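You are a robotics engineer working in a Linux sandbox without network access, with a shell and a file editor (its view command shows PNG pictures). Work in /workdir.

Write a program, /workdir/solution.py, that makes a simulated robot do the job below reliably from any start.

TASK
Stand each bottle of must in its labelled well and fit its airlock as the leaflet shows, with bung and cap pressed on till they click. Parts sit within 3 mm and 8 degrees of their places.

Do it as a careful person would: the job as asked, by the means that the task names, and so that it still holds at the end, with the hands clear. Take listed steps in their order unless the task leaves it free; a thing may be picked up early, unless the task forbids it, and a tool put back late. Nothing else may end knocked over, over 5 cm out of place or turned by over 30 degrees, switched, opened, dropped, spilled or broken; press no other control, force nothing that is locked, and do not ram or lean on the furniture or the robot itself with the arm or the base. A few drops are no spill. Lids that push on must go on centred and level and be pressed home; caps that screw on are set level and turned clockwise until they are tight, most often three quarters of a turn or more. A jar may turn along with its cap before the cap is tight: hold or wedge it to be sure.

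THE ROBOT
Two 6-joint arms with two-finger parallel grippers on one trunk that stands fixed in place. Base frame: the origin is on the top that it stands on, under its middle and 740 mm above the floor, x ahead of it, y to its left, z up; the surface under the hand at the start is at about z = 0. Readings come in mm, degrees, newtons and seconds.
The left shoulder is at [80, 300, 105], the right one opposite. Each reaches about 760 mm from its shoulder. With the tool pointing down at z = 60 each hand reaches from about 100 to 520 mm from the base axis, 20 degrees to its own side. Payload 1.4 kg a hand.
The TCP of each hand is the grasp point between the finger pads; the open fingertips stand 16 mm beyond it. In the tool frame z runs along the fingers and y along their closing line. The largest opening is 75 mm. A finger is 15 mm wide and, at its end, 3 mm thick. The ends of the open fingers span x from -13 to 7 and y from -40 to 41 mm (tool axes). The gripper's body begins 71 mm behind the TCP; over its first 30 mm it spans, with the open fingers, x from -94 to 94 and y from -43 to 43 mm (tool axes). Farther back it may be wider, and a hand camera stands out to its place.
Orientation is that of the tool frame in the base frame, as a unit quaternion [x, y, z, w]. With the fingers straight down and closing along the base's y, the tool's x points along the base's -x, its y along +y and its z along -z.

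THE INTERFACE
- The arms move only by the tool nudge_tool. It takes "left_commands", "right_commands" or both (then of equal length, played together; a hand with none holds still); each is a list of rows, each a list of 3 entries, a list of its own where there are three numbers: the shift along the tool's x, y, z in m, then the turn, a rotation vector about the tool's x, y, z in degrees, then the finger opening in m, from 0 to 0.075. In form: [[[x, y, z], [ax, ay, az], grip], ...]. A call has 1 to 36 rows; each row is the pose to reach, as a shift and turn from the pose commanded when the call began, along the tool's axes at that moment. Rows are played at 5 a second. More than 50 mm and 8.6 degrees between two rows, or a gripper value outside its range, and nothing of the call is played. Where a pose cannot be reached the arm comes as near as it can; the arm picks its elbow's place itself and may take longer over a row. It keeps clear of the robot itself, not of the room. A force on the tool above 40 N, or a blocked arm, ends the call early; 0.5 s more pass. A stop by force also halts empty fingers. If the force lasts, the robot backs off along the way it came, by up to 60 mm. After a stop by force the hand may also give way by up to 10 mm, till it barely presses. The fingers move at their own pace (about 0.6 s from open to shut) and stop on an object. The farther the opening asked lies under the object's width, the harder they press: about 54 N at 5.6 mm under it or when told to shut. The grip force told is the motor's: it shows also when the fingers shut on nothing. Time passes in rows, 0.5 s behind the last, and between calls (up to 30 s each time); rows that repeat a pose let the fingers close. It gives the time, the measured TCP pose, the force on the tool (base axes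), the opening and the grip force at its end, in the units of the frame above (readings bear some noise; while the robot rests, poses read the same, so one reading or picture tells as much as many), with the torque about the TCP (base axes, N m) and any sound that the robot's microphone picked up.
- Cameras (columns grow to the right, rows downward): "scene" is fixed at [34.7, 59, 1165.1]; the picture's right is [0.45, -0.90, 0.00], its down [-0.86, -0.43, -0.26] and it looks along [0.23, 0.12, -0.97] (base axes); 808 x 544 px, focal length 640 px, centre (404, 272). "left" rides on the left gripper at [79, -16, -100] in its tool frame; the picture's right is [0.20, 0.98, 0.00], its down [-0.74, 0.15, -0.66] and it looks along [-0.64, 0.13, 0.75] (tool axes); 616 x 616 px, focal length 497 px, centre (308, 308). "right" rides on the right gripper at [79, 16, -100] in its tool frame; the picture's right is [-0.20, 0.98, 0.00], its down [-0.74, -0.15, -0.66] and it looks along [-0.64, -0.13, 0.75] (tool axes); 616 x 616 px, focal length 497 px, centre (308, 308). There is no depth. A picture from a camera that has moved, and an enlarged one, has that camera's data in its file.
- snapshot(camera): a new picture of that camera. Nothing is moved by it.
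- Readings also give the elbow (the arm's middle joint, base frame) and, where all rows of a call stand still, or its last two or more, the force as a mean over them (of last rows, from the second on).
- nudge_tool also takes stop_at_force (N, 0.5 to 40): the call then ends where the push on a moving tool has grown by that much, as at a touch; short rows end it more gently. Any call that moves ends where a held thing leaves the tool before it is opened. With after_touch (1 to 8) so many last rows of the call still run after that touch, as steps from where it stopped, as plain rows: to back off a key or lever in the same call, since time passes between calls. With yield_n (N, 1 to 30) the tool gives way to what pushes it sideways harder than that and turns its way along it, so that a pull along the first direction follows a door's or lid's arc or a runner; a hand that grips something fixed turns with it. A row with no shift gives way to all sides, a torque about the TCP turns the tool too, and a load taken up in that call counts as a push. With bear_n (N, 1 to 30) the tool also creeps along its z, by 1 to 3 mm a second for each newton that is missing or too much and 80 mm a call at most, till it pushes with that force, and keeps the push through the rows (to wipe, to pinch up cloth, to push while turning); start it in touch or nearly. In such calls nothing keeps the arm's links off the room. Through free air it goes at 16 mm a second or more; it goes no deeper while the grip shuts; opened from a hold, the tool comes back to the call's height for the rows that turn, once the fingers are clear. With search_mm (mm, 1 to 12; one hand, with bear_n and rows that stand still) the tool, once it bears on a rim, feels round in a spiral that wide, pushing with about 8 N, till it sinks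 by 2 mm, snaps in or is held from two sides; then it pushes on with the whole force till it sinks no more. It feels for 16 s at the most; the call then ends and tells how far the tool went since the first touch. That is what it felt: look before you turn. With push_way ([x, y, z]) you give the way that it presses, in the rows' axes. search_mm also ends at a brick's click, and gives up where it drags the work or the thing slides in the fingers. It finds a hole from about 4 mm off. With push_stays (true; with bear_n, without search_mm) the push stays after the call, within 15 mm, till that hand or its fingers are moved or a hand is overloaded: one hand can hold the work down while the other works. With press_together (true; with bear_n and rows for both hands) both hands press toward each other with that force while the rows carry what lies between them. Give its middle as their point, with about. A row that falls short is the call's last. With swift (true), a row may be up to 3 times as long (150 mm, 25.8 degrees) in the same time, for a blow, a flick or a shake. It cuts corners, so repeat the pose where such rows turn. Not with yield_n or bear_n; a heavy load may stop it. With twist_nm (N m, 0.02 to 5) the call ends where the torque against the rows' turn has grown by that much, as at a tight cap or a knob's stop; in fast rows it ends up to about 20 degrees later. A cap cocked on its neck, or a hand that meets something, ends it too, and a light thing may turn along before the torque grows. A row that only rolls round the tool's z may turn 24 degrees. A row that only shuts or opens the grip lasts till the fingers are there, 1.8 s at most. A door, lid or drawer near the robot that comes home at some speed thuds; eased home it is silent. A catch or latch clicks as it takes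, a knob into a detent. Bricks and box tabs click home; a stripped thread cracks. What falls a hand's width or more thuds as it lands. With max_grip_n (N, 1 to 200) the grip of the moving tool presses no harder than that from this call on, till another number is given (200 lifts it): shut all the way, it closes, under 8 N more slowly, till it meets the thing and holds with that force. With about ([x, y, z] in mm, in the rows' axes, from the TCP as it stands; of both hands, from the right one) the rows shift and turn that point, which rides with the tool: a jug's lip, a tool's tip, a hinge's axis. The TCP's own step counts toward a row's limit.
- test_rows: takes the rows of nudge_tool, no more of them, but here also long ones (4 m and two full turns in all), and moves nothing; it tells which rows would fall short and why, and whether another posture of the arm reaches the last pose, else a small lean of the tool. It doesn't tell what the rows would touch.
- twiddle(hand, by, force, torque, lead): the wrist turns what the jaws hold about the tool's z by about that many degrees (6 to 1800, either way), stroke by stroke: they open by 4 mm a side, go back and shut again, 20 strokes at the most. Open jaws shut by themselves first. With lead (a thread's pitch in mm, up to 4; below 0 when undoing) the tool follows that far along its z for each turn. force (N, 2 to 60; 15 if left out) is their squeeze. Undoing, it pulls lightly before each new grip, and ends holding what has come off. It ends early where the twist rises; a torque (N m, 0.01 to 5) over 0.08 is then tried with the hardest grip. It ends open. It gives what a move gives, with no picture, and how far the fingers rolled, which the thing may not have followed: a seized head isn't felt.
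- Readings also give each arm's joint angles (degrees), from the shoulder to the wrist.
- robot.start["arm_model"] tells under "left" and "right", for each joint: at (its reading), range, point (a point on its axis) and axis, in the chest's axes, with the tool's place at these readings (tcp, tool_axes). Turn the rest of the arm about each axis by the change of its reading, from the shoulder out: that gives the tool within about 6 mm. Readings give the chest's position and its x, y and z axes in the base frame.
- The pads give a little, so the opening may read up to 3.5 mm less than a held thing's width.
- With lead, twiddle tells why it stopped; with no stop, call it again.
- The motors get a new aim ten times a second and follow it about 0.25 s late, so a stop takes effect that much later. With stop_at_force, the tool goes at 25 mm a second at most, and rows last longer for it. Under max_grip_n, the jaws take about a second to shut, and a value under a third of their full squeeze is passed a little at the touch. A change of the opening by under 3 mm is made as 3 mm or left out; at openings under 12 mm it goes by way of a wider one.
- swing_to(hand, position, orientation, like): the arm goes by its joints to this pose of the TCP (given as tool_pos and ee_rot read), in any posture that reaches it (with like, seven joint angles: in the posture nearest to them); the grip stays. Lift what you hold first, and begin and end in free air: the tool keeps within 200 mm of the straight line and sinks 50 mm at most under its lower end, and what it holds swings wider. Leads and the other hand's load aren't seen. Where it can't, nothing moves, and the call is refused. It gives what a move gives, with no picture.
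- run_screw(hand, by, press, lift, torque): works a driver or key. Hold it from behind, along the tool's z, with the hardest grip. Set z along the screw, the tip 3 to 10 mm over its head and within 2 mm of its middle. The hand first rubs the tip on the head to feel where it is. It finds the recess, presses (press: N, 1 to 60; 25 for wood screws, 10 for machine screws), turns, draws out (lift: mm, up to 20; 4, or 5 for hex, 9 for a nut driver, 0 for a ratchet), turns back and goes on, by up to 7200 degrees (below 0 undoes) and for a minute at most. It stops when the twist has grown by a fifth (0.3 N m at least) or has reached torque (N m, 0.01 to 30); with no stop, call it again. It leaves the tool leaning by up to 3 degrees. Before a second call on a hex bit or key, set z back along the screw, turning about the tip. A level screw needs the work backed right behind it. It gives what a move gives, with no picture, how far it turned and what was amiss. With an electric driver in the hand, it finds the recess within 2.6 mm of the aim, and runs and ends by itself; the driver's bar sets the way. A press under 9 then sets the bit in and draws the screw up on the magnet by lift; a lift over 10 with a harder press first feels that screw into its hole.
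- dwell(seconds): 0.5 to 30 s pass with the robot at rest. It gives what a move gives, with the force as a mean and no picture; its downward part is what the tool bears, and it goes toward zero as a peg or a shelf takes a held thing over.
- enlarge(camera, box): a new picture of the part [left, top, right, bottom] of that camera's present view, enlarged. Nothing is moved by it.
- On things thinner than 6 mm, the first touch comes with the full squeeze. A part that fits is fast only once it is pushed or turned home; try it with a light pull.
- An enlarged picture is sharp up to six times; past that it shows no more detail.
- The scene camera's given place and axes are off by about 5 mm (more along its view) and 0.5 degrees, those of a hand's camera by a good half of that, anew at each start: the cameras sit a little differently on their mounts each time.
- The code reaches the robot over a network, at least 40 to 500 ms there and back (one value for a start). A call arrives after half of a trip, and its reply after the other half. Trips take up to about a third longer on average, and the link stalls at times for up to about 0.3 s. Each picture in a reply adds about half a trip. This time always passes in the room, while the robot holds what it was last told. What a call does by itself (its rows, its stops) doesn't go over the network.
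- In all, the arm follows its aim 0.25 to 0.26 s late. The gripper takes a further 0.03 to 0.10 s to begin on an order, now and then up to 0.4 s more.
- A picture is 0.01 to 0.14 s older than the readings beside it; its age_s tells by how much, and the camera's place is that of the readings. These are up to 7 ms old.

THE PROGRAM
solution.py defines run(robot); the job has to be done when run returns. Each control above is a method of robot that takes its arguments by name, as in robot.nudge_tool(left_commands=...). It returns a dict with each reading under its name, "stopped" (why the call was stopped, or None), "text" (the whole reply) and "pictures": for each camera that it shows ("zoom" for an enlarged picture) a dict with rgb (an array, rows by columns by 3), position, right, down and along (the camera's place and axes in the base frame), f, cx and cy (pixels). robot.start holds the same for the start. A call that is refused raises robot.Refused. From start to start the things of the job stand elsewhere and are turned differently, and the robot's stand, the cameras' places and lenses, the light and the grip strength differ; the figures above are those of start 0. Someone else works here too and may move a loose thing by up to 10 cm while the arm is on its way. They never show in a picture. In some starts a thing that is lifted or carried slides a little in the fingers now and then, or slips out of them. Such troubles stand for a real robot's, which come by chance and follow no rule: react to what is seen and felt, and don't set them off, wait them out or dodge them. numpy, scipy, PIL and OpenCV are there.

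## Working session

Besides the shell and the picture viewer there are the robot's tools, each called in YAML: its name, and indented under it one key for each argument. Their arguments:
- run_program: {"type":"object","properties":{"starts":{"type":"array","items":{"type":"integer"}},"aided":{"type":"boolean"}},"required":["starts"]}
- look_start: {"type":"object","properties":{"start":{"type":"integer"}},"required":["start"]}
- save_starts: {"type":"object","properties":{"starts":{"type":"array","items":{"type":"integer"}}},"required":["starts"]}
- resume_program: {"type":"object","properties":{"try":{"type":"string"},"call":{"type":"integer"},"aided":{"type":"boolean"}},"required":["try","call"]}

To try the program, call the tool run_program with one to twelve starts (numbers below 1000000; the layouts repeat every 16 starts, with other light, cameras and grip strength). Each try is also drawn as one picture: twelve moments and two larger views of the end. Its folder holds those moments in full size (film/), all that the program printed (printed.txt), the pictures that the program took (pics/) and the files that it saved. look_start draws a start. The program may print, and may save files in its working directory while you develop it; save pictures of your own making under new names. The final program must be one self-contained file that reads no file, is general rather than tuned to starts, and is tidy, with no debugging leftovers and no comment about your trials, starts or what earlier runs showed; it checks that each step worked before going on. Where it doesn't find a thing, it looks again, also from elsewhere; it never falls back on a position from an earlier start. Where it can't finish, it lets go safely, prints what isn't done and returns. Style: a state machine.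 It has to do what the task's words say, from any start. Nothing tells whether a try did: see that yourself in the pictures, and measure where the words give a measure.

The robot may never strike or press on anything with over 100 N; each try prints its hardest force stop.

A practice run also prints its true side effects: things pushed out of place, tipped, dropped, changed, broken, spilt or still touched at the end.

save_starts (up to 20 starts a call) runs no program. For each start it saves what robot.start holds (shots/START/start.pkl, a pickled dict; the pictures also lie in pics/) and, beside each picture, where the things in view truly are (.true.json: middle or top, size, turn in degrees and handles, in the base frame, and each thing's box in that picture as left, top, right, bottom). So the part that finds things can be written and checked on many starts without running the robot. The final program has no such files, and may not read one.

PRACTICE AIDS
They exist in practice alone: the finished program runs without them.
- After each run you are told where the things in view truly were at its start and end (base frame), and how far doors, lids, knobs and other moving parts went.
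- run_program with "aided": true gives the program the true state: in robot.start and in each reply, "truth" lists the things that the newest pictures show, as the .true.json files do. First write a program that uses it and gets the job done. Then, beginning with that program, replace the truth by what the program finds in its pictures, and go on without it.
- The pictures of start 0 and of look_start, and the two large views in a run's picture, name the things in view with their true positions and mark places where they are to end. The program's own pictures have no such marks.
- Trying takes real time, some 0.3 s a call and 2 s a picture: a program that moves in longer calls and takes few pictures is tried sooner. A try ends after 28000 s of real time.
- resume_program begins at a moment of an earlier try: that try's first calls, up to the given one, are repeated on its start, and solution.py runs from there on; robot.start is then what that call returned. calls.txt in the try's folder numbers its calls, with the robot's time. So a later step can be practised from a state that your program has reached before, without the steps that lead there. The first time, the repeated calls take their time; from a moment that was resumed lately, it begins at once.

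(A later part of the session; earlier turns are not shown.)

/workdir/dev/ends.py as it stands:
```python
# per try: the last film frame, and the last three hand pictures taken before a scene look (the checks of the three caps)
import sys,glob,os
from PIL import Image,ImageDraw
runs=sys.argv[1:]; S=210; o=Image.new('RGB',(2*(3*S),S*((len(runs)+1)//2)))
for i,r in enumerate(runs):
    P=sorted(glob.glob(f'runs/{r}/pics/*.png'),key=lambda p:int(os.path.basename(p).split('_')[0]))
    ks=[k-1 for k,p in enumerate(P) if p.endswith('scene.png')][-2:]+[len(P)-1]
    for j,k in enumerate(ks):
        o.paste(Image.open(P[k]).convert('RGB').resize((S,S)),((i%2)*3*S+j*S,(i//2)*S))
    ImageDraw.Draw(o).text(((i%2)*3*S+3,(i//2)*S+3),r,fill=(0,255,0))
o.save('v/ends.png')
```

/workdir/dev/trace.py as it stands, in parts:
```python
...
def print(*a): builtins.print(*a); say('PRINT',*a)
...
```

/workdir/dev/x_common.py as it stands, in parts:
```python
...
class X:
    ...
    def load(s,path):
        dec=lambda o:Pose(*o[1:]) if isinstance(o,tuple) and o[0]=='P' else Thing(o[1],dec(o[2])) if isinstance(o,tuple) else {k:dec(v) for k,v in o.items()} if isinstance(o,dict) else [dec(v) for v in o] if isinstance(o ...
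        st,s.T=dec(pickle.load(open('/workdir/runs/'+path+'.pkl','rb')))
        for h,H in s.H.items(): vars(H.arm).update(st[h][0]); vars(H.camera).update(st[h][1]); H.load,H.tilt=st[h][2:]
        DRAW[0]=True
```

View /workdir/v/ends.png

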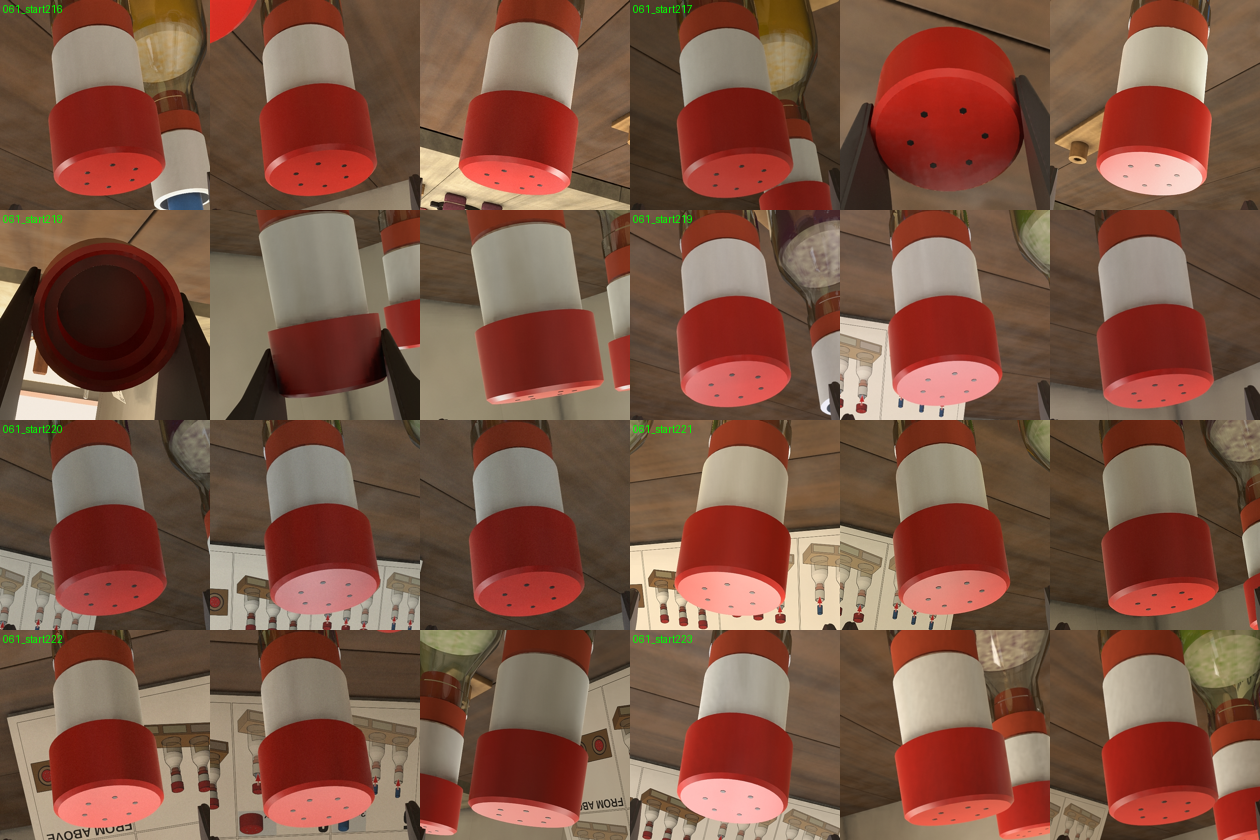

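View /workdir/runs/061_start218/film.png

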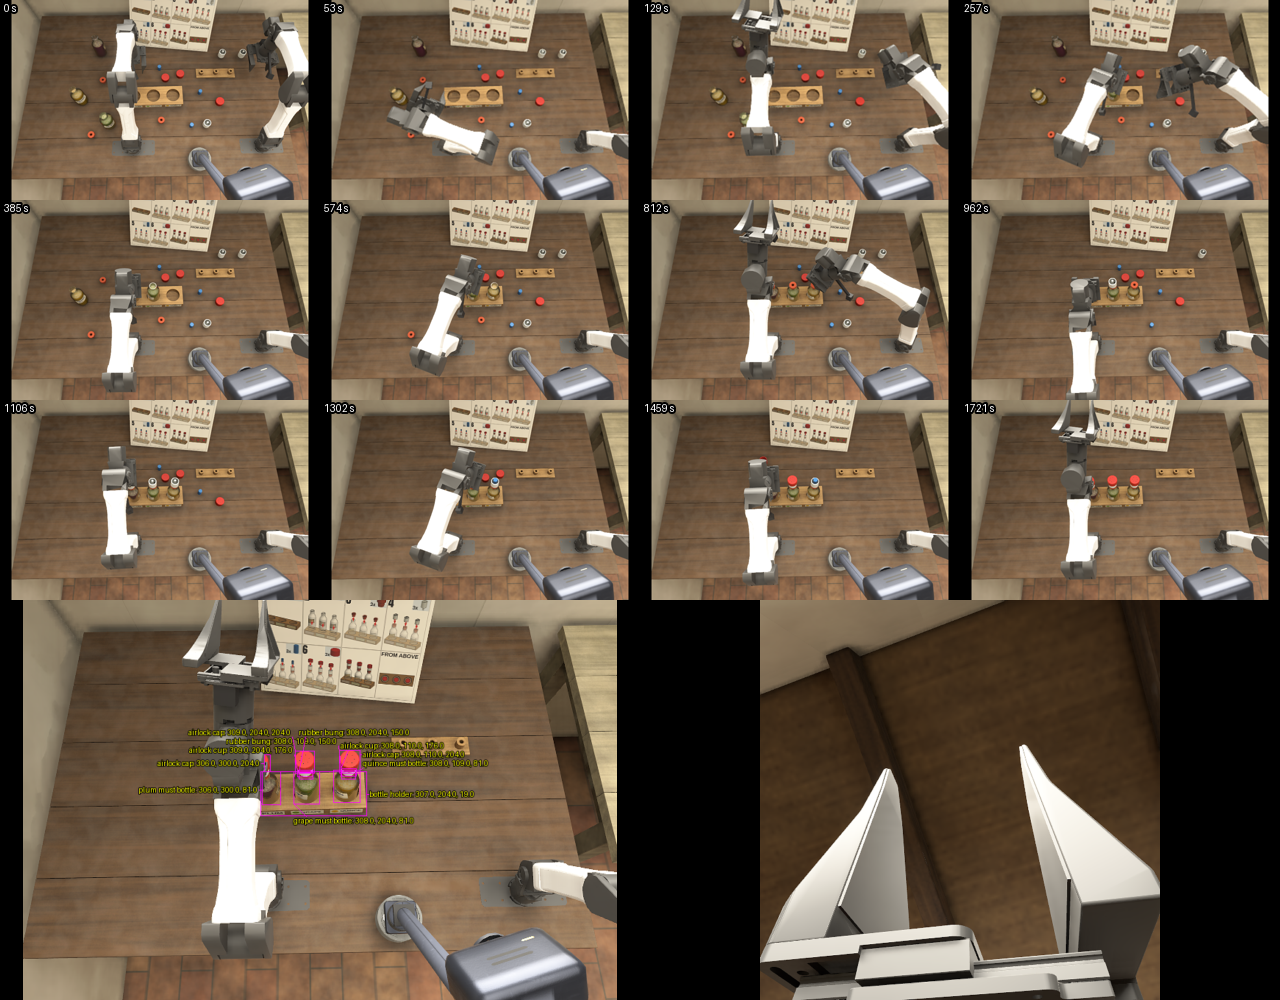

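```bash
cd /workdir; head -5 runs/061_start218/calls.txt | cut -c1-200; grep -n -i "left the tool\|snap\b\|click\|thud" runs/061_start218/calls.txt | cut -c1-200 | head -20; cat runs/061_start218/printed.txt
```

```text
1 0.1 s snapshot
2 0.2 s snapshot
3 2.8 s nudge_tool
4 3.6 s swing_to
5 3.6 s snapshot
Setback in carry: the left arm was stopped: stopped in row 17 (left hand): the held thing left the tool; the commanded pose is now the measured one
Setback in insert: the cap stays on the rim
All three airlocks are fitted.
```

run_program:
  starts: [224,225,226,227,228,229,230,231]

```text
start 224: the program ran to its end; ended at 2114 s after 938 calls; force stops 0; side effects: none; picture: runs/062_start224/film.png
truly, at the start (base frame, mm): bottle holder middle [294.0, 241.0, 19.0], turned 76.0 degrees; plum must bottle middle [368.0, -8.0, 71.0], turned -62.0 degrees; airlock cup middle [169.0, -84.0, 32.0], turned 111.0 degrees; airlock bell middle [215.0, 55.0, 17.0], turned 24.0 degrees; grape must bottle middle [486.0, 436.0, 71.0], turned 124.0 degrees; airlock cup middle [323.0, -251.0, 32.0], turned 118.0 degrees; airlock bell middle [392.0, -212.0, 17.0], turned 153.0 degrees; quince must bottle middle [308.0, 494.0, 71.0], turned -150.0 degrees; airlock cup middle [540.0, -229.0, 17.0], turned -141.0 degrees; airlock bell middle [524.0, -177.0, 17.0], turned 77.0 degrees; rubber bung middle [470.0, 218.0, 14.0], turned 75.0 degrees; airlock cap middle [261.0, -76.0, 12.0], turned -95.0 degrees; rubber bung middle [155.0, 445.0, 14.0], turned 136.0 degrees; airlock cap middle [599.0, -41.0, 12.0], turned -127.0 degrees; rubber bung middle [408.0, 464.0, 14.0], turned -148.0 degrees; airlock holder middle [451.0, -237.0, 15.0], turned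 -92.0 degrees
truly, at the end (base frame, mm): bottle holder middle [294.0, 240.0, 19.0], turned 76.0 degrees; plum must bottle middle [270.0, 146.0, 81.0], turned -53.0 degrees; grape must bottle middle [294.0, 241.0, 81.0], turned 93.0 degrees; airlock cup middle [318.0, 334.0, 176.0], turned -169.0 degrees; quince must bottle middle [318.0, 333.0, 81.0], turned -178.0 degrees; airlock cup middle [294.0, 241.0, 176.0], turned 175.0 degrees; rubber bung middle [318.0, 333.0, 150.0], turned 52.0 degrees; airlock cap middle [269.0, 146.0, 204.0], turned -73.0 degrees; rubber bung middle [294.0, 241.0, 150.0], turned 31.0 degrees; airlock cap middle [294.0, 241.0, 204.0], turned -77.0 degrees; airlock cap middle [318.0, 334.0, 204.0], turned -159.0 degrees
All three airlocks are fitted.

start 225: the program ran to its end; ended at 1630 s after 828 calls; force stops 0; side effects: none; picture: runs/062_start225/film.png
truly, at the start (base frame, mm): bottle holder middle [299.0, 87.0, 19.0], turned -93.0 degrees; plum must bottle middle [414.0, 304.0, 71.0], turned 144.0 degrees; airlock cup middle [505.0, -76.0, 32.0], turned -90.0 degrees; airlock bell middle [419.0, 96.0, 17.0], turned -128.0 degrees; grape must bottle middle [282.0, 395.0, 71.0], turned 95.0 degrees; airlock cup middle [115.0, -55.0, 32.0], turned -158.0 degrees; airlock bell middle [192.0, -140.0, 17.0], turned 176.0 degrees; quince must bottle middle [496.0, -1.0, 71.0], turned -112.0 degrees; airlock cup middle [344.0, -215.0, 32.0], turned -52.0 degrees; airlock bell middle [535.0, -265.0, 17.0], turned 41.0 degrees; rubber bung middle [619.0, 239.0, 14.0], turned 113.0 degrees; rubber bung middle [187.0, 185.0, 14.0], turned -158.0 degrees; airlock cap middle [406.0, -106.0, 12.0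], turned 30.0 degrees; rubber bung middle [216.0, 269.0, 14.0], turned 71.0 degrees; airlock cap middle [290.0, -308.0, 12.0], turned -162.0 degrees; airlock holder middle [440.0, -270.0, 15.0], turned -90.0 degrees
truly, at the end (base frame, mm): bottle holder middle [299.0, 87.0, 19.0], turned -93.0 degrees; plum must bottle middle [303.0, 183.0, 81.0], turned 124.0 degrees; airlock cup middle [297.0, 86.0, 176.0], turned -58.0 degrees; grape must bottle middle [296.0, 87.0, 81.0], turned 23.0 degrees; airlock cup middle [303.0, 183.0, 176.0], turned -69.0 degrees; airlock bell middle [302.0, 181.0, 195.0], turned -133.0 degrees; quince must bottle middle [294.0, -10.0, 81.0], turned -130.0 degrees; airlock cup middle [294.0, -11.0, 176.0], turned -18.0 degrees; airlock bell middle [298.0, 86.0, 195.0], turned 93.0 degrees; rubber bung middle [294.0, -10.0, 150.0], turned 111.0 degrees; airlock cap middle [303.0, 183.0, 204.0], turned 118.0 degrees; airlock cap middle [297.0, 86.0, 204.0], turned 59.0 degrees; rubber bung middle [296.0, 87.0, 150.0], turned 0.0 degrees; airlock cap middle [294.0, -11.0, 204.0], turned -77.0 degrees
Setback in fetch: the bung is not to be seen where it should be
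All three airlocks are fitted.

start 226: the program ran to its end; ended at 1825 s after 878 calls; force stops 0; side effects: none; picture: runs/062_start226/film.png
truly, at the start (base frame, mm): bottle holder middle [282.0, 137.0, 19.0], turned -85.0 degrees; plum must bottle middle [409.0, 84.0, 71.0], turned -105.0 degrees; airlock cup middle [501.0, -98.0, 40.0], turned -100.0 degrees; airlock bell middle [388.0, 196.0, 17.0], turned -169.0 degrees; grape must bottle middle [505.0, 281.0, 71.0], turned 120.0 degrees; airlock cup middle [425.0, -279.0, 32.0], turned -21.0 degrees; airlock bell middle [199.0, -212.0, 17.0], turned -9.0 degrees; quince must bottle middle [280.0, 513.0, 71.0], turned -130.0 degrees; airlock cup middle [128.0, -182.0, 32.0], turned -85.0 degrees; airlock bell middle [370.0, -92.0, 17.0], turned 77.0 degrees; rubber bung middle [110.0, 136.0, 14.0], turned 142.0 degrees; airlock cap middle [226.0, -56.0, 12.0], turned -53.0 degrees; rubber bung middle [303.0, 363.0, 14.0], turned 87.0 degrees; airlock cap middle [394.0, -383.0, 12.0], turned 117.0 degrees; rubber bung middle [408.0, 284.0, 14.0], turned -107.0 degrees; airlock cap middle [216.0, -345.0, 12.0], turned -65.0 degrees
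truly, at the end (base frame, mm): bottle holder middle [283.0, 137.0, 19.0], turned -85.0 degrees; plum must bottle middle [275.0, 232.0, 81.0], turned -89.0 degrees; airlock cup middle [283.0, 135.0, 176.0], turned -81.0 degrees; grape must bottle middle [283.0, 135.0, 81.0], turned 84.0 degrees; airlock cup middle [291.0, 43.0, 176.0], turned 27.0 degrees; quince must bottle middle [291.0, 42.0, 81.0], turned 144.0 degrees; airlock cup middle [275.0, 232.0, 176.0], turned 30.0 degrees; airlock cap middle [275.0, 232.0, 204.0], turned -76.0 degrees; rubber bung middle [283.0, 135.0, 150.0], turned 66.0 degrees; airlock cap middle [291.0, 43.0, 204.0], turned -171.0 degrees; airlock cap middle [283.0, 135.0, 204.0], turned -26.0 degrees
Setback in fetch: the cap is not to be seen where it should be
All three airlocks are fitted.

start 227: the program ran to its end; ended at 1596 s after 968 calls; force stops 0; side effects: none; picture: runs/062_start227/film.png
truly, at the start (base frame, mm): bottle holder middle [210.0, -116.0, 19.0], turned -176.0 degrees; airlock cup middle [307.0, -572.0, 32.0], turned -57.0 degrees; airlock bell middle [294.0, -285.0, 17.0], turned -17.0 degrees; grape must bottle middle [108.0, 68.0, 71.0], turned -48.0 degrees; airlock cup middle [397.0, -226.0, 32.0], turned 5.0 degrees; airlock bell middle [489.0, -302.0, 17.0], turned 69.0 degrees; quince must bottle middle [439.0, -107.0, 71.0], turned 8.0 degrees; airlock cup middle [135.0, -582.0, 32.0], turned 118.0 degrees; airlock bell middle [334.0, -413.0, 17.0], turned 142.0 degrees; rubber bung middle [163.0, -264.0, 14.0], turned -72.0 degrees; airlock cap middle [336.0, -225.0, 12.0], turned -70.0 degrees; rubber bung middle [518.0, 245.0, 14.0], turned -54.0 degrees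; airlock cap middle [323.0, -714.0, 12.0], turned 101.0 degrees; rubber bung middle [445.0, 163.0, 14.0], turned 65.0 degrees; airlock cap middle [311.0, -352.0, 12.0], turned 93.0 degrees; airlock holder middle [440.0, -520.0, 15.0], turned -90.0 degrees
truly, at the end (base frame, mm): bottle holder middle [210.0, -116.0, 19.0], turned -175.0 degrees; plum must bottle middle [306.0, -110.0, 81.0], turned 150.0 degrees; grape must bottle middle [212.0, -116.0, 81.0], turned -94.0 degrees; airlock cup middle [211.0, -116.0, 176.0], turned 48.0 degrees; quince must bottle middle [116.0, -124.0, 81.0], turned 50.0 degrees; airlock cup middle [305.0, -111.0, 176.0], turned -128.0 degrees; rubber bung middle [212.0, -116.0, 150.0], turned -113.0 degrees; airlock cap middle [305.0, -111.0, 204.0], turned -140.0 degrees; rubber bung middle [306.0, -110.0, 150.0], turned 26.0 degrees; airlock cap middle [211.0, -116.0, 204.0], turned -178.0 degrees
All three airlocks are fitted.

start 228: the program ran to its end; ended at 1539 s after 887 calls; force stops 0; side effects: none; picture: runs/062_start228/film.png
truly, at the start (base frame, mm): bottle holder middle [297.0, -27.0, 19.0], turned -107.0 degrees; plum must bottle middle [232.0, 211.0, 71.0], turned 97.0 degrees; airlock bell middle [152.0, -125.0, 17.0], turned -94.0 degrees; grape must bottle middle [323.0, 240.0, 71.0], turned 79.0 degrees; airlock cup middle [466.0, -218.0, 32.0], turned 42.0 degrees; airlock bell middle [358.0, -307.0, 17.0], turned 6.0 degrees; quince must bottle middle [438.0, 397.0, 71.0], turned 154.0 degrees; airlock cup middle [173.0, -527.0, 32.0], turned 143.0 degrees; airlock bell middle [193.0, -404.0, 17.0], turned 116.0 degrees; rubber bung middle [474.0, 60.0, 14.0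], turned -102.0 degrees; airlock cap middle [330.0, -514.0, 12.0], turned -140.0 degrees; rubber bung middle [286.0, 425.0, 14.0], turned 39.0 degrees; airlock cap middle [271.0, -375.0, 12.0], turned 176.0 degrees; rubber bung middle [528.0, 205.0, 14.0], turned -176.0 degrees; airlock cap middle [407.0, -527.0, 12.0], turned 30.0 degrees; airlock holder middle [440.0, -370.0, 15.0], turned -90.0 degrees
truly, at the end (base frame, mm): bottle holder middle [298.0, -27.0, 19.0], turned -107.0 degrees; plum must bottle middle [324.0, 66.0, 81.0], turned 78.0 degrees; airlock cup middle [270.0, -118.0, 176.0], turned 69.0 degrees; airlock bell middle [323.0, 64.0, 195.0], turned -66.0 degrees; grape must bottle middle [296.0, -28.0, 81.0], turned 40.0 degrees; airlock cup middle [323.0, 66.0, 176.0], turned 80.0 degrees; quince must bottle middle [269.0, -118.0, 81.0], turned 27.0 degrees; airlock cup middle [296.0, -29.0, 176.0], turned -103.0 degrees; rubber bung middle [296.0, -28.0, 150.0], turned -114.0 degrees; airlock cap middle [323.0, 66.0, 204.0], turned -49.0 degrees; rubber bung middle [324.0, 66.0, 150.0], turned -43.0 degrees; airlock cap middle [296.0, -29.0, 204.0], turned -93.0 degrees; rubber bung middle [269.0, -118.0, 150.0], turned 134.0 degrees; airlock cap middle [270.0, -118.0, 204.0], turned 102.0 degrees
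All three airlocks are fitted.

start 229: the program ran to its end; ended at 1501 s after 817 calls; force stops 0; side effects: none; picture: runs/062_start229/film.png
truly, at the start (base frame, mm): bottle holder middle [256.0, -52.0, 19.0], turned -20.0 degrees; plum must bottle middle [207.0, 289.0, 71.0], turned 127.0 degrees; airlock cup middle [236.0, -277.0, 32.0], turned 98.0 degrees; airlock bell middle [276.0, -183.0, 17.0], turned -92.0 degrees; grape must bottle middle [443.0, 400.0, 71.0], turned -159.0 degrees; airlock cup middle [208.0, -399.0, 32.0], turned -6.0 degrees; airlock bell middle [544.0, -444.0, 17.0], turned -109.0 degrees; quince must bottle middle [197.0, 110.0, 71.0], turned 112.0 degrees; airlock cup middle [150.0, -275.0, 32.0], turned 118.0 degrees; airlock bell middle [318.0, -234.0, 17.0], turned -7.0 degrees; rubber bung middle [403.0, 198.0, 14.0], turned 34.0 degrees; airlock cap middle [286.0, -535.0, 12.0], turned -93.0 degrees; rubber bung middle [317.0, 132.0, 14.0], turned -2.0 degrees; airlock cap middle [305.0, -453.0, 12.0], turned 156.0 degrees; rubber bung middle [400.0, 125.0, 14.0], turned -81.0 degrees; airlock cap middle [351.0, -357.0, 12.0], turned 36.0 degrees
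truly, at the end (base frame, mm): bottle holder middle [256.0, -52.0, 19.0], turned -20.0 degrees; plum must bottle middle [166.0, -19.0, 81.0], turned 79.0 degrees; grape must bottle middle [254.0, -53.0, 81.0], turned 129.0 degrees; airlock cup middle [345.0, -86.0, 176.0], turned 89.0 degrees; quince must bottle middle [345.0, -85.0, 81.0], turned 114.0 degrees; airlock cup middle [254.0, -53.0, 176.0], turned 45.0 degrees; airlock bell middle [168.0, -20.0, 195.0], turned -30.0 degrees; rubber bung middle [254.0, -53.0, 150.0], turned -6.0 degrees; airlock cap middle [167.0, -18.0, 204.0], turned 22.0 degrees; airlock cap middle [254.0, -53.0, 204.0], turned -104.0 degrees; rubber bung middle [345.0, -85.0, 150.0], turned -105.0 degrees; airlock cap middle [345.0, -86.0, 204.0], turned 84.0 degrees
All three airlocks are fitted.

start 230: the program ran to its end; ended at 1705 s after 928 calls; force stops 0; side effects: none; picture: runs/062_start230/film.png
truly, at the start (base frame, mm): bottle holder middle [349.0, 186.0, 19.0], turned -87.0 degrees; plum must bottle middle [232.0, 389.0, 71.0], turned 149.0 degrees; airlock cup middle [217.0, 171.0, 32.0], turned -61.0 degrees; airlock bell middle [451.0, -2.0, 17.0], turned 128.0 degrees; grape must bottle middle [316.0, 641.0, 71.0], turned -174.0 degrees; airlock cup middle [604.0, 7.0, 32.0], turned 151.0 degrees; airlock bell middle [191.0, -50.0, 17.0], turned -1.0 degrees; quince must bottle middle [200.0, 290.0, 71.0], turned -89.0 degrees; airlock cup middle [355.0, -125.0, 40.0], turned 46.0 degrees; airlock bell middle [495.0, -268.0, 17.0], turned 98.0 degrees; rubber bung middle [507.0, 647.0, 14.0], turned 67.0 degrees; airlock cap middle [173.0, -281.0, 12.0], turned 92.0 degrees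; rubber bung middle [469.0, 254.0, 14.0], turned 136.0 degrees; airlock cap middle [454.0, -169.0, 12.0], turned -105.0 degrees; rubber bung middle [92.0, 563.0, 14.0], turned -135.0 degrees; airlock cap middle [118.0, 5.0, 12.0], turned -103.0 degrees
truly, at the end (base frame, mm): bottle holder middle [349.0, 186.0, 19.0], turned -87.0 degrees; plum must bottle middle [342.0, 280.0, 81.0], turned 104.0 degrees; airlock cup middle [354.0, 91.0, 176.0], turned -83.0 degrees; grape must bottle middle [347.0, 185.0, 81.0], turned 98.0 degrees; airlock cup middle [347.0, 186.0, 176.0], turned -178.0 degrees; quince must bottle middle [354.0, 92.0, 81.0], turned -118.0 degrees; airlock cup middle [342.0, 280.0, 176.0], turned 110.0 degrees; airlock cap middle [347.0, 186.0, 204.0], turned -125.0 degrees; rubber bung middle [347.0, 185.0, 150.0], turned 168.0 degrees; airlock cap middle [354.0, 91.0, 204.0], turned -73.0 degrees; airlock cap middle [342.0, 280.0, 204.0], turned 51.0 degrees
All three airlocks are fitted.

start 231: the program ran to its end; ended at 1430 s after 891 calls; force stops 0; side effects: none; picture: runs/062_start231/film.png
truly, at the start (base frame, mm): bottle holder middle [374.0, 202.0, 19.0], turned -8.0 degrees; plum must bottle middle [230.0, 425.0, 71.0], turned 131.0 degrees; airlock cup middle [582.0, -117.0, 32.0], turned 20.0 degrees; airlock bell middle [571.0, 197.0, 17.0], turned 90.0 degrees; grape must bottle middle [137.0, 636.0, 71.0], turned 23.0 degrees; airlock cup middle [354.0, -31.0, 17.0], turned 80.0 degrees; airlock bell middle [265.0, -29.0, 17.0], turned 154.0 degrees; quince must bottle middle [510.0, 339.0, 71.0], turned -100.0 degrees; airlock cup middle [222.0, 54.0, 32.0], turned -100.0 degrees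; airlock bell middle [509.0, -122.0, 17.0], turned 50.0 degrees; rubber bung middle [388.0, 313.0, 14.0], turned 131.0 degrees; airlock cap middle [525.0, 23.0, 12.0], turned -98.0 degrees; rubber bung middle [217.0, 342.0, 14.0], turned -95.0 degrees; airlock cap middle [111.0, -123.0, 12.0], turned -124.0 degrees; rubber bung middle [202.0, 544.0, 14.0], turned 96.0 degrees; airlock cap middle [249.0, -204.0, 12.0], turned -85.0 degrees
truly, at the end (base frame, mm): bottle holder middle [374.0, 202.0, 19.0], turned -8.0 degrees; plum must bottle middle [278.0, 213.0, 81.0], turned 65.0 degrees; grape must bottle middle [374.0, 199.0, 81.0], turned -68.0 degrees; quince must bottle middle [469.0, 189.0, 81.0], turned -122.0 degrees; airlock cup middle [470.0, 189.0, 176.0], turned -60.0 degrees; airlock cap middle [374.0, 199.0, 204.0], turned -80.0 degrees; rubber bung middle [469.0, 189.0, 150.0], turned -163.0 degrees; airlock cap middle [470.0, 189.0, 204.0], turned -32.0 degrees
All three airlocks are fitted.
```

```bash
cd /workdir; export OMP_NUM_THREADS=1 OPENBLAS_NUM_THREADS=1; md5sum solution.py; python3 dev/ends.py 062_start2{24,25,26,27,28,29,30,31}; grep -n "play\b" src/*.py | grep -v "arm.play\|self.play\|def play" | head -20; grep -n -i "WELL\b\|WELL_\|WELLS =\|^BOTTLE\|^HOLDER" src/*.py | head -30
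```

```text
7a8a964e5ca85e4f62064e62e81dc008  solution.py
src/75_grasp.py:20:    play: bool = False      # it sits with play, so the hand has to centre it
src/75_grasp.py:35:                                    weight=4.5, play=True)),
src/75_grasp.py:38:    "bell": Piece(BELL, (0, 12), 29.5, 19, 20, 168.3, 30, 30, Portion(BELL, 20), Portion(CUP, 20), play=True),
src/80_hand.py:282:        if self.hover(site, piece.entry + 3, 1.2 if piece.play else 0.8) > 2.5:
src/80_hand.py:294:        gap = 4.0 * piece.play
src/80_hand.py:297:        if not piece.play:
src/80_hand.py:299:        if self.measure(site, 6.0, inserted=True)[2] > gap + (5.0 if piece.play or piece.clicks else 2.5):
src/80_hand.py:303:        """Centres a load that sits with play. A bottle is set down; a bell drops the last bit."""
src/90_job.py:295:        return self.press if piece.clicks else self.centre if piece.play else self.release
src/90_job.py:306:        if not self.hand.piece.play and not self.hand.piece.clicks:
src/90_job.py:328:        return self.seating(piece) if piece.clicks or piece.play else self.insert
src/90_job.py:369:            if self.clicked or (hand.rise(hand.depth(site) * UP, free=False) > 14 and not hand.piece.play):
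src/40_shapes.py:143:    def __init__(self, size, wells=(), well_radius=0.0):
src/40_shapes.py:144:        self.size, self.wells, self.well_radius = np.array(size, float), wells, well_radius
src/40_shapes.py:159:            circle = arc(1.0, 0.0, -177, 177, int(6.3 * self.well_radius / step))
src/40_shapes.py:160:            points.append(circle * self.well_radius + [x, 0, self.top])
src/40_shapes.py:176:BOTTLE = Clear(Lathe([(0, 0), (28, 0), (30, 3), (30, 86), (28.4, 95), (23.4, 103), (18.4, 113), (15.5, 121),
src/40_shapes.py:179:WELLS, WELL_FLOOR = (-96.0, 0.0, 96.0), 10.0
src/40_shapes.py:180:HOLDER = Block((288, 96, 38), WELLS, 32.5)
src/40_shapes.py:204:def label(well, side):
src/40_shapes.py:205:    """Points on the dot and on the paper of a well's label, if it is on the holder's side y = side * 48."""
src/40_shapes.py:207:    return [points * [side, side, 1] + [well, 0, 0] for points in (dot, lattice(range(-34, 20, 6), [48], (8.5, 28.5)))]
src/50_vision.py:75:        """How well (mm) this view tells where on the table a thing at this point stands."""
src/50_vision.py:111:        """How well each pixel matches a colour, from 0 to 1."""
src/50_vision.py:143:    """How well the colours fit a thing at each of these places; whole marks it down as far as it is out of sight."""
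src/50_vision.py:277:    """blur: how well (mm) its place is known; overhead: whether the scene camera has made it out;
src/50_vision.py:421:    """How well a piece's silhouette can be laid on its colour by a small shift along the table, and that pose."""
src/50_vision.py:468:    """Whether the colour of the must in the bottle at pose fits this flavour about as well as any."""
src/50_vision.py:477:    side, wells = np.sign(eye[1]), {}
src/50_vision.py:478:    for well in WELLS:
src/50_vision.py:479:        dot, paper = (view.project(holder.apply(points)) for points in label(well, side))
src/50_vision.py:487:                wells[flavour] = well
src/77_world.py:10:    """For each cell, how well this hand could work there, from 0 to 1."""
src/77_world.py:84:        self.wells = {}
src/77_world.py:103:        height = WELL_FLOOR + PIECES[self.name(flavour, step)].seat
src/77_world.py:248:        """The holder is taken to be elsewhere only if it shows there well, or better than before."""
src/77_world.py:262:        """Learns which must belongs in which well, if enough of the labels show."""
src/77_world.py:266:            wells = read_labels(view, result.pose) if result.support > 0.6 else {}
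src/77_world.py:268:            spare = iter(well for well in WELLS if well not in wells.values())
src/77_world.py:269:            self.wells = {flavour: wells[flavour] if flavour in wells else next(spare) for flavour in FLAVOURS}
src/78_choose.py:43:        """Joint angles from which the other hand can watch a bottle go into its well, best first."""
src/78_choose.py:96:        """Free places on the table, well apart, those that both arms reach easily first."""
```

View /workdir/v/ends.png

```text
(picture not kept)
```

```bash
cd /workdir; sed -n 1,110p src/80_hand.py; sed -n 255,360p src/80_hand.py
```

```text
# ---------------------------------------------------------------------------------------------
# A hand that steers by its camera
# ---------------------------------------------------------------------------------------------

FULL_GRIP, HARDEST_PUSH = 60.0, 42.0


def surroundings(shape, pose, margin):
    """Points that frame a shape with some room round it."""
    cloud = pose.apply(np.vstack(shape.hulls()))
    return np.vstack([cloud + margin * way for way in np.vstack([np.eye(3), -np.eye(3)])])


def carried_to(tool, held, goal):
    """The tool pose nearest in turn to tool that puts a held thing (in tool axes) on goal's axis and foot."""
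    rot = aligning((tool @ held).axis, goal.axis) @ tool.rot
    return Pose(goal.pos - rot @ held.pos, rot)


def squared(pose):
    """The same turned solid, with its y as near the tool's y as can be."""
    x = unit(np.cross([0, 1, 0], pose.axis))
    return Pose(pose.pos, np.column_stack([x, np.cross(pose.axis, x), pose.axis]))


def plain(result, shape):
    """Whether enough of a fitted outline lies on edges."""
    return result.support >= (0.4 if shape.top == BOTTLE.top else 0.55)


def sure(result, shape, what):
    if not plain(result, shape):
        raise Setback(f"{what} is not to be seen where it should be")
    return result.pose


def sought(view, shape, pose, spread, lean):
    return locate(view, shape, pose, spread, 3.0) if spread > 10 else track(view, shape, pose, spread, lean)


class Site:
    """The thing below a seat, with its pose as the hand that works there finds it."""

    def __init__(self, hand, below, seat, standing, around):
        """below, seat, the things standing on below and those around it are as on the map."""
        self.hand, self.name, self.shape = hand, below.name, hand.piece.below
        self.pose, self.seat = below.pose, below.pose.local(seat.pos)
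        self.cover = [below.pose.local(cloud) for cloud in hulls_of(standing)]
        self.around = [cloud - below.pose.pos for cloud in hulls_of(around)]
        self.eye = None

    def over(self, gap):
        return Pose(self.pose.apply(self.seat + gap * UP), self.pose.rot)

    def frame(self, pose, margin):
        if self.shape is HOLDER:
            return surroundings(HOLDER, pose, margin)
        return pose.apply(np.vstack([arc(22 + margin, self.shape.top + z) for z in (margin, -40)]))

    def mask_nearer(self, view):
        way = unit((view.eye.pos - self.pose.pos) * [1, 1, 0])
        view.hide([self.pose.pos + cloud for cloud in self.around if cloud.mean(0) @ way > 40], 2.0)

    def find_below(self, view, pose, spread, covered):
        """covered: the piece may hide too much of the thing below, which then is taken to have stayed."""
        view.hide([pose.apply(cloud) for cloud in self.cover], 3.0)
        result = sought(view, self.shape, pose, spread, 1.0)
        return pose if covered and not plain(result, self.shape) else sure(result, self.shape, f"the {self.name} below")

    def sight(self, name, shape, pose, spread, covered=False):
        """Finds a piece near pose and the thing below in one picture; returns the piece's pose."""
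        view = self.hand.camera.look(np.vstack([surroundings(shape, pose, 8), self.frame(self.pose, spread + 3)]))
        self.mask_nearer(view)
        pose = sure(track(view, shape, pose, 3.5, 2.0), shape, f"the {name}")
        view.hide([pose.apply(cloud) for cloud in shape.hulls()], 0.7)
        self.pose = self.find_below(view, self.pose, spread, covered)
        self.eye = self.pose.local(view.eye.pos) - self.seat
        return pose

    def miss(self, pose, height):
        """How far a point on a piece's axis is from its place, and the line of sight to it."""
        return self.over(height).local(pose.along(height)), unit(self.eye - height * UP)

    def beside(self, pose):
        """How far off the middle a bottle rests; its known height makes up for the camera's poor sense of distance."""
        miss, ray = self.miss(pose, 40.0)
        return (miss - np.clip(miss[2], -3, 3) / ray[2] * ray) * [1, 1, 0]


class WatchedSite(Site):
    """A site that the load hides from its own hand, so that the other hand looks on."""

    def __init__(self, hand, below, seat, standing, watcher):
        super().__init__(hand, below, seat, standing, [])
        self.watcher, self.seen = watcher, below.pose

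    def sight(self, name, shape, pose, spread, covered=False):
        link = self.seen @ self.pose.inverse()
        seen = link @ pose
        view = self.watcher.camera.look(np.vstack([surroundings(shape, seen, spread), self.frame(self.seen, spread)]))
        balls = arm_balls(self.hand.side, self.hand.arm.joints)
        view.hide_balls(np.column_stack([link.apply(balls[:, :3]), balls[:, 3]]), 0)
        seen = sure(sought(view, shape, seen, spread, 1.0), shape, f"the {name}")
        view.hide([seen.apply(cloud) for cloud in shape.hulls()], 1.5)
        for margin in (spread, 2.0)[spread < 10:]:
            with view.masking():
                self.seen = self.find_below(view, self.seen, margin, covered)
        self.pose = self.seen.turned(aligning(seen.axis, pose.axis), seen.pos).shifted(pose.pos - seen.pos)
        self.eye = self.seen.local(view.eye.pos) - self.seat
        return pose
    def depth(self, site):
        """How far the load has to rise to be well clear of its site."""
        return self.piece.clear + 15 - site.over(0).local((self.arm.pose @ self.load.pose).pos)[2]

    def lower(self, goal):
        """Takes the load to where it may touch something."""
        self.arm.glide(self.reachable(carried_to(self.arm.pose, self.load.pose, goal), goal.pos), 6.0, free=False)

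    def hover(self, site, gap, tolerance, tries=5, inserted=False):
        """Centres the load over its seat; returns how far it is still off."""
        for _ in range(tries):
            self.steer(carried_to(self.arm.pose, self.load.pose, site.over(gap)), self.load.pose.pos, 8.0, not inserted)
            miss = self.measure(site, inserted=inserted) - gap * UP
            if norm(miss[:2]) < tolerance and abs(miss[2]) < tolerance + 1.5:
                break
        return norm(miss[:2])

    def push(self, site, force):
        self.arm.bear(self.seated, force * site.pose.axis)

    def aim_at_seat(self, site):
        seat = site.over(0)
        self.seated = self.arm.solve(self.reachable(carried_to(self.arm.pose, self.load.pose, seat), seat.pos))

    def enter(self, site):
        """Dips the load a little way past the rim below; tells whether it went in."""
        piece = self.piece
        if self.hover(site, piece.entry + 3, 1.2 if piece.play else 0.8) > 2.5:
            raise Setback(f"the {self.load.name} will not stay over its seat")
        dipped = carried_to(self.arm.pose, self.load.pose, site.over(max(piece.entry - 9, 2)))
        self.steer(dipped, self.load.pose.pos, 6.0, False)
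        return self.measure(site, inserted=True)[2] < piece.entry - 3

    def insert(self, site):
        """Lowers the load into its seat, as far as it goes without force."""
        piece = self.piece
        self.hover(site, piece.clear + 8, 4.0)
        if not any(self.enter(site) for _ in range(4)):
            raise Setback(f"the {self.load.name} stays on the rim")
        gap = 4.0 * piece.play
        self.aim_at_seat(site)
        self.lower(site.over(gap))
        if not piece.play:
            self.push(site, 8.0 if piece.clicks else 5.0)
        if self.measure(site, 6.0, inserted=True)[2] > gap + (5.0 if piece.play or piece.clicks else 2.5):
            raise Setback(f"the {self.load.name} has not gone in")

    def centre(self, site):
        """Centres a load that sits with play. A bottle is set down; a bell drops the last bit."""
        if self.load.shape is not BOTTLE:
            self.hover(site, 2.5, 0.7, 4, inserted=True)
            return
        aside = np.zeros(3)
        for _ in range(4):
            goal = site.over(0).shifted(site.pose.rot @ aside)
            raised = carried_to(self.arm.pose, self.load.pose, goal.shifted(4 * goal.axis))
            self.steer(raised, self.load.pose.pos, 6.0, False)
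            self.lower(goal.shifted(-4 * goal.axis))
            self.measure(site, inserted=True)
            beside = site.beside(self.arm.pose @ self.load.pose)
            if norm(beside) < 1.0:
                break
            aside -= 0.85 * beside
        self.bear(0.0)

    def bear(self, weight):
        """Takes so much weight over from the table or the seat."""
        self.arm.carry(weight)
        self.arm.bear(self.arm.joints)

    def press(self, site, clicks):
        """Pushes ever harder until there is a click beyond the count of clicks, then eases off."""
        self.arm.set_grip(0.0, max_grip_n=FULL_GRIP)
        for force in np.arange(15.0, HARDEST_PUSH + 1, 3.0):
            if self.arm.link.clicks == clicks:
                self.arm.stroke(self.seated, site.pose.axis, force)
        self.push(site, 1.0)

    def set_down(self, goal):
        """Lowers the load on to the table at goal; returns the pose in which it has come to rest."""
        self.see_load()
        self.steer(carried_to(self.arm.pose, self.load.pose, goal.shifted(12 * UP)), self.load.pose.pos, 8.0)
        for depth in range(-2, 20, 4):
            self.lower(goal.shifted(-depth * UP))
            if (self.arm.pose @ self.load.pose).pos[2] - goal.pos[2] > 4.0 - depth:
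                break
        self.bear(0.0)
        return self.arm.pose @ self.load.pose

    def let_go(self):
        opening = self.piece.opening if self.load else max(self.arm.grip, self.arm.opening)
        self.load = None
        self.arm.carry(0.0)
        self.arm.set_grip(opening, max_grip_n=200)
        self.arm.hold(2)

    def inspect(self, name, site):
        """The pose of a piece that should sit on a site, and whether it sits there well."""
        piece = PIECES[name]
        pose = site.sight(name, piece.shown, site.over(0), 5.0)
        miss, ray = site.miss(pose, piece.shown.above)
        slack = 2.5 * (piece.shape is BOTTLE)
        return pose, (norm(np.cross(miss, ray)) < 2.0 + slack and abs(miss @ ray) < 7.0 + slack
                      and angle_between(pose.axis, site.pose.axis) < 6.0)
```

```bash
cd /workdir; ls shots/0 shots/0/pics 2>/dev/null | head; python3 - <<'EOF'
import json,glob
p=sorted(glob.glob('/workdir/shots/0/**/*.true.json',recursive=True))
print(p)
d=json.load(open([x for x in p if 'scene' in x][0]))
print(json.dumps(d)[:900])
EOF
tail -3 runs/062_start231/calls.txt; tail -3 runs/062_start225/calls.txt; ls dev/*.py | grep -v "/e[0-9]\|/t[0-9]" | tr '\n' ' '
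```

```text
shots/0:
pics
start.pkl

shots/0/pics:
000_left.json
000_left.png
000_left.true.json
000_right.json
000_right.png
['/workdir/shots/0/pics/000_left.true.json', '/workdir/shots/0/pics/000_right.true.json', '/workdir/shots/0/pics/000_scene.true.json']
{"time_s": 0.0, "things": [{"name": "bottle holder", "centre": [294.0, 241.0, 19.0], "size": [288.0, 96.0, 38.0], "yaw": 76.0, "tilt": 0, "foot_top_z": [0.0, 38.0], "box": [333, 211, 452, 345]}, {"name": "plum must bottle", "centre": [368.0, -8.0, 71.0], "size": [60.0, 60.0, 142.0], "yaw": -62.0, "tilt": 0, "foot_top_z": [0.0, 142.0], "box": [497, 272, 538, 315]}, {"name": "airlock cup", "centre": [169.0, -84.0, 32.0], "size": [34.0, 34.0, 64.0], "yaw": 111.0, "tilt": 0, "foot_top_z": [0.0, 64.0], "box": [499, 404, 521, 425]}, {"name": "airlock bell", "centre": [215.0, 55.0, 17.0], "size": [19.0, 19.0, 33.0], "yaw": 24.0, "tilt": 0, "foot_top_z": [0.0, 33.0], "box": [442, 351, 454, 363]}, {"name": "grape must bottle", "centre": [486.0, 436.0, 71.0], "size": [60.0, 60.0, 142.0], "yaw": 124.0, "tilt": 0, "foot_top_z": [0.0, 142.0], "box": [312, 108, 344, 160]}, {"name": "airlock cup", "cen
889 1422.1 s nudge_tool
890 1422.2 s enlarge
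891 1429.6 s nudge_tool
826 1623.5 s nudge_tool
827 1623.8 s enlarge
828 1630.1 s nudge_tool
dev/aims.py dev/build.py dev/cal.py dev/col1.py dev/data.py dev/devlog.py dev/dims.py dev/dims2.py dev/dims3.py dev/e_survey.py dev/ed.py dev/ends.py dev/exp.py dev/f1.py dev/fake.py dev/final_a_16of16.py dev/final_b.py dev/fing.py dev/fing2.py dev/fing3.py dev/kin.py dev/lint.py dev/maps.py dev/mont.py dev/off.py dev/q.py dev/rs.py dev/sb.py dev/sh.py dev/sol.py dev/sv.py dev/trace.py dev/vis0.py dev/vw.py dev/x1.py dev/x10.py dev/x11.py dev/x12.py dev/x13.py dev/x2.py dev/x3.py dev/x4.py dev/x5.py dev/x6.py dev/x7.py dev/x8.py dev/x9.py dev/x_common.py 
```

```bash
cd /workdir; cat dev/off.py | head -40; ls *.md *.txt dev/*.md dev/*.txt 2>/dev/null; head -30 dev/dims3.py; grep -l "truly" -r runs/06* 2>/dev/null | head; cat dev/x6.py | head -40; cat dev/build.py
```

```text
import sys; sys.path.insert(0,'/workdir/dev')
from sol import *
import pickle,json,glob
np.set_printoptions(precision=2,suppress=True,linewidth=170)
def rd(r,h): return Pose(np.array(r[h+'_tool_pos']),Rotation.from_quat(r[h+'_ee_rot']).as_matrix())
class Log:
    def __init__(s,run):
        s.start,L=pickle.load(open(glob.glob('/workdir/runs/%s*'%run)[0]+'/log.pkl','rb')); s.L={n:(c,k,r) for n,c,k,r in L}
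        s.dir=glob.glob('/workdir/runs/%s*'%run)[0]; files=[f for f in sorted(glob.glob(s.dir+'/pics/*.png'),key=lambda f:int(f.split('/')[-1].split('_')[0])) if '/000_' not in f]
        s.files=dict(zip([n for n,c,k,r in L if c in('snapshot','enlarge')],files))
    def pic(s,n):
        p=dict(list(s.L[n][2]['pictures'].values())[0]); p['rgb']=cv2.imdecode(p['rgb'],1) if p['rgb'] is not None else cv2.imread(s.files[n])[...,::-1].copy(); return p
    def readings(s,n):
        while n>0:
            if n in s.L and 'left_tool_pos' in s.L[n][2]: return s.L[n][2]
            n-=1
        return s.start
    def view(s,n,mount_shift=(0,0,0),tint=None):
        h=s.L[n][1]['camera']; p=s.pic(n)
        if h=='scene': v=View(p); v.tint=tint; return v
        r=s.readings(n); tool=rd(r,h); eye=camera_pose(p)
        v=View(p,eye.shifted(tool.rot@np.array(mount_shift,float))); v.tool=tool; v.tint=None if tint is None else np.array(tint)
        v.doubt=np.array([10,10,8,3,3,8]); v.hide([tool.apply(c) for c in Fingers(r[h+'_opening']).hulls()],.7); return v
def draw(v,items,gain=1.2,flip=True):
    im=np.clip(v.rgb[...,::-1]*gain,0,255).astype(np.uint8)
    for shape,pose in items:
        px=traced(v,shape,pose,max(6/v.scale(pose.pos),.3))[1]
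        for p in px[v.shows(px)]: cv2.circle(im,tuple(np.round(p*8).astype(int).tolist()),8,(0,255,0),-1,cv2.LINE_AA,3)
    return im[::-1,::-1].copy() if flip else im
def sheet(ims,cols,size,path='/workdir/v/a.png'):
    ims=[cv2.resize(i,(size,size*i.shape[0]//i.shape[1]),interpolation=cv2.INTER_AREA) for i in ims]
    H=max(i.shape[0] for i in ims); ims=[cv2.copyMakeBorder(i,0,H-i.shape[0],0,0,0) for i in ims]
    ims+=[ims[0]*0]*(-len(ims)%cols); cv2.imwrite(path,np.vstack([np.hstack(ims[i:i+cols]) for i in range(0,len(ims),cols)]))
dev.txt
from dims import *
from mont import mont
P='runs/004_start12/pics/'
v=load(P+'042_zoom.png'); v2=load(P+'049_zoom.png')
def bot(d): R,H,z1,r2,z2,rn,zn,rl,zl=d; return [(0,0),(R-3,0),(R,3),(R,z1),(r2,z2),(rn,zn),(rn,zl-1),(rl,zl),(rl,H),(12,H),(12,H-1),(0,H-1)]
F=lambda x,y:np.array([615-x,615-y],float)
# hand-picked outline points for a start
def unwarp(v,c,R,name):
    e=R.T@(v.pos-c); a0=np.arctan2(e[1],e[0]); rho=np.hypot(e[0],e[1])
    r,z=np.meshgrid(np.arange(-36,36,1/6),np.arange(148,-6,-1/6))
    ph=a0+np.sign(r)*np.arccos(abs(r)/rho)
    Pp=np.stack([abs(r)*np.cos(ph),abs(r)*np.sin(ph),z],-1)@R.T+c
    im=v.sample(v.project(Pp),v.rgb); im=np.clip((im/255)**.7*300,0,255).astype(np.uint8)[...,::-1].copy()
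    for zz in range(0,150,10): cv2.line(im,(0,(148-zz)*6),(14,(148-zz)*6),(0,255,255)); cv2.putText(im,str(zz),(16,(148-zz)*6+4),0,.35,(0,255,255))
    for rr in range(-30,31,5): cv2.line(im,((rr+36)*6,0),((rr+36)*6,12),(0,255,255))
    return im
d=[30,142,88,26,99,14.5,120,16,132]
o1=init(v,(30,142),F(334,79),124*30/16); o2=init(v2,(30,142),F(917-616,252),226*30/16)
d,ps,ims=calib(bot,d,[],[o1,o2],0,(20,15,10,8,6,5,4))
d,ps,ims=calib(bot,d,[2,3,4,5,6,7,8],[(v,)+ps[0],(v2,)+ps[1]],0,(4,4,3,3,2,2,2))
mont('v/a.png',[unwarp(v,*ps[0],''),unwarp(v2,*ps[1],''),ims[0][::-1,::-1][:,130:480].copy()],3)
DUMP=True
import glob,sys
def build(tail=None,out='/workdir/solution.py'):
    s=''.join(open(f).read() for f in sorted(glob.glob('/workdir/src/*.py')))
    if tail: s+='\n\n'+''.join(open('/workdir/dev/'+t).read()+'\n' for t in tail)
    open(out,'w').write(s.rstrip()+'\n')
if __name__=='__main__':
    build(None,'/workdir/dev/sol.py'); build(sys.argv[1:] or None)
```

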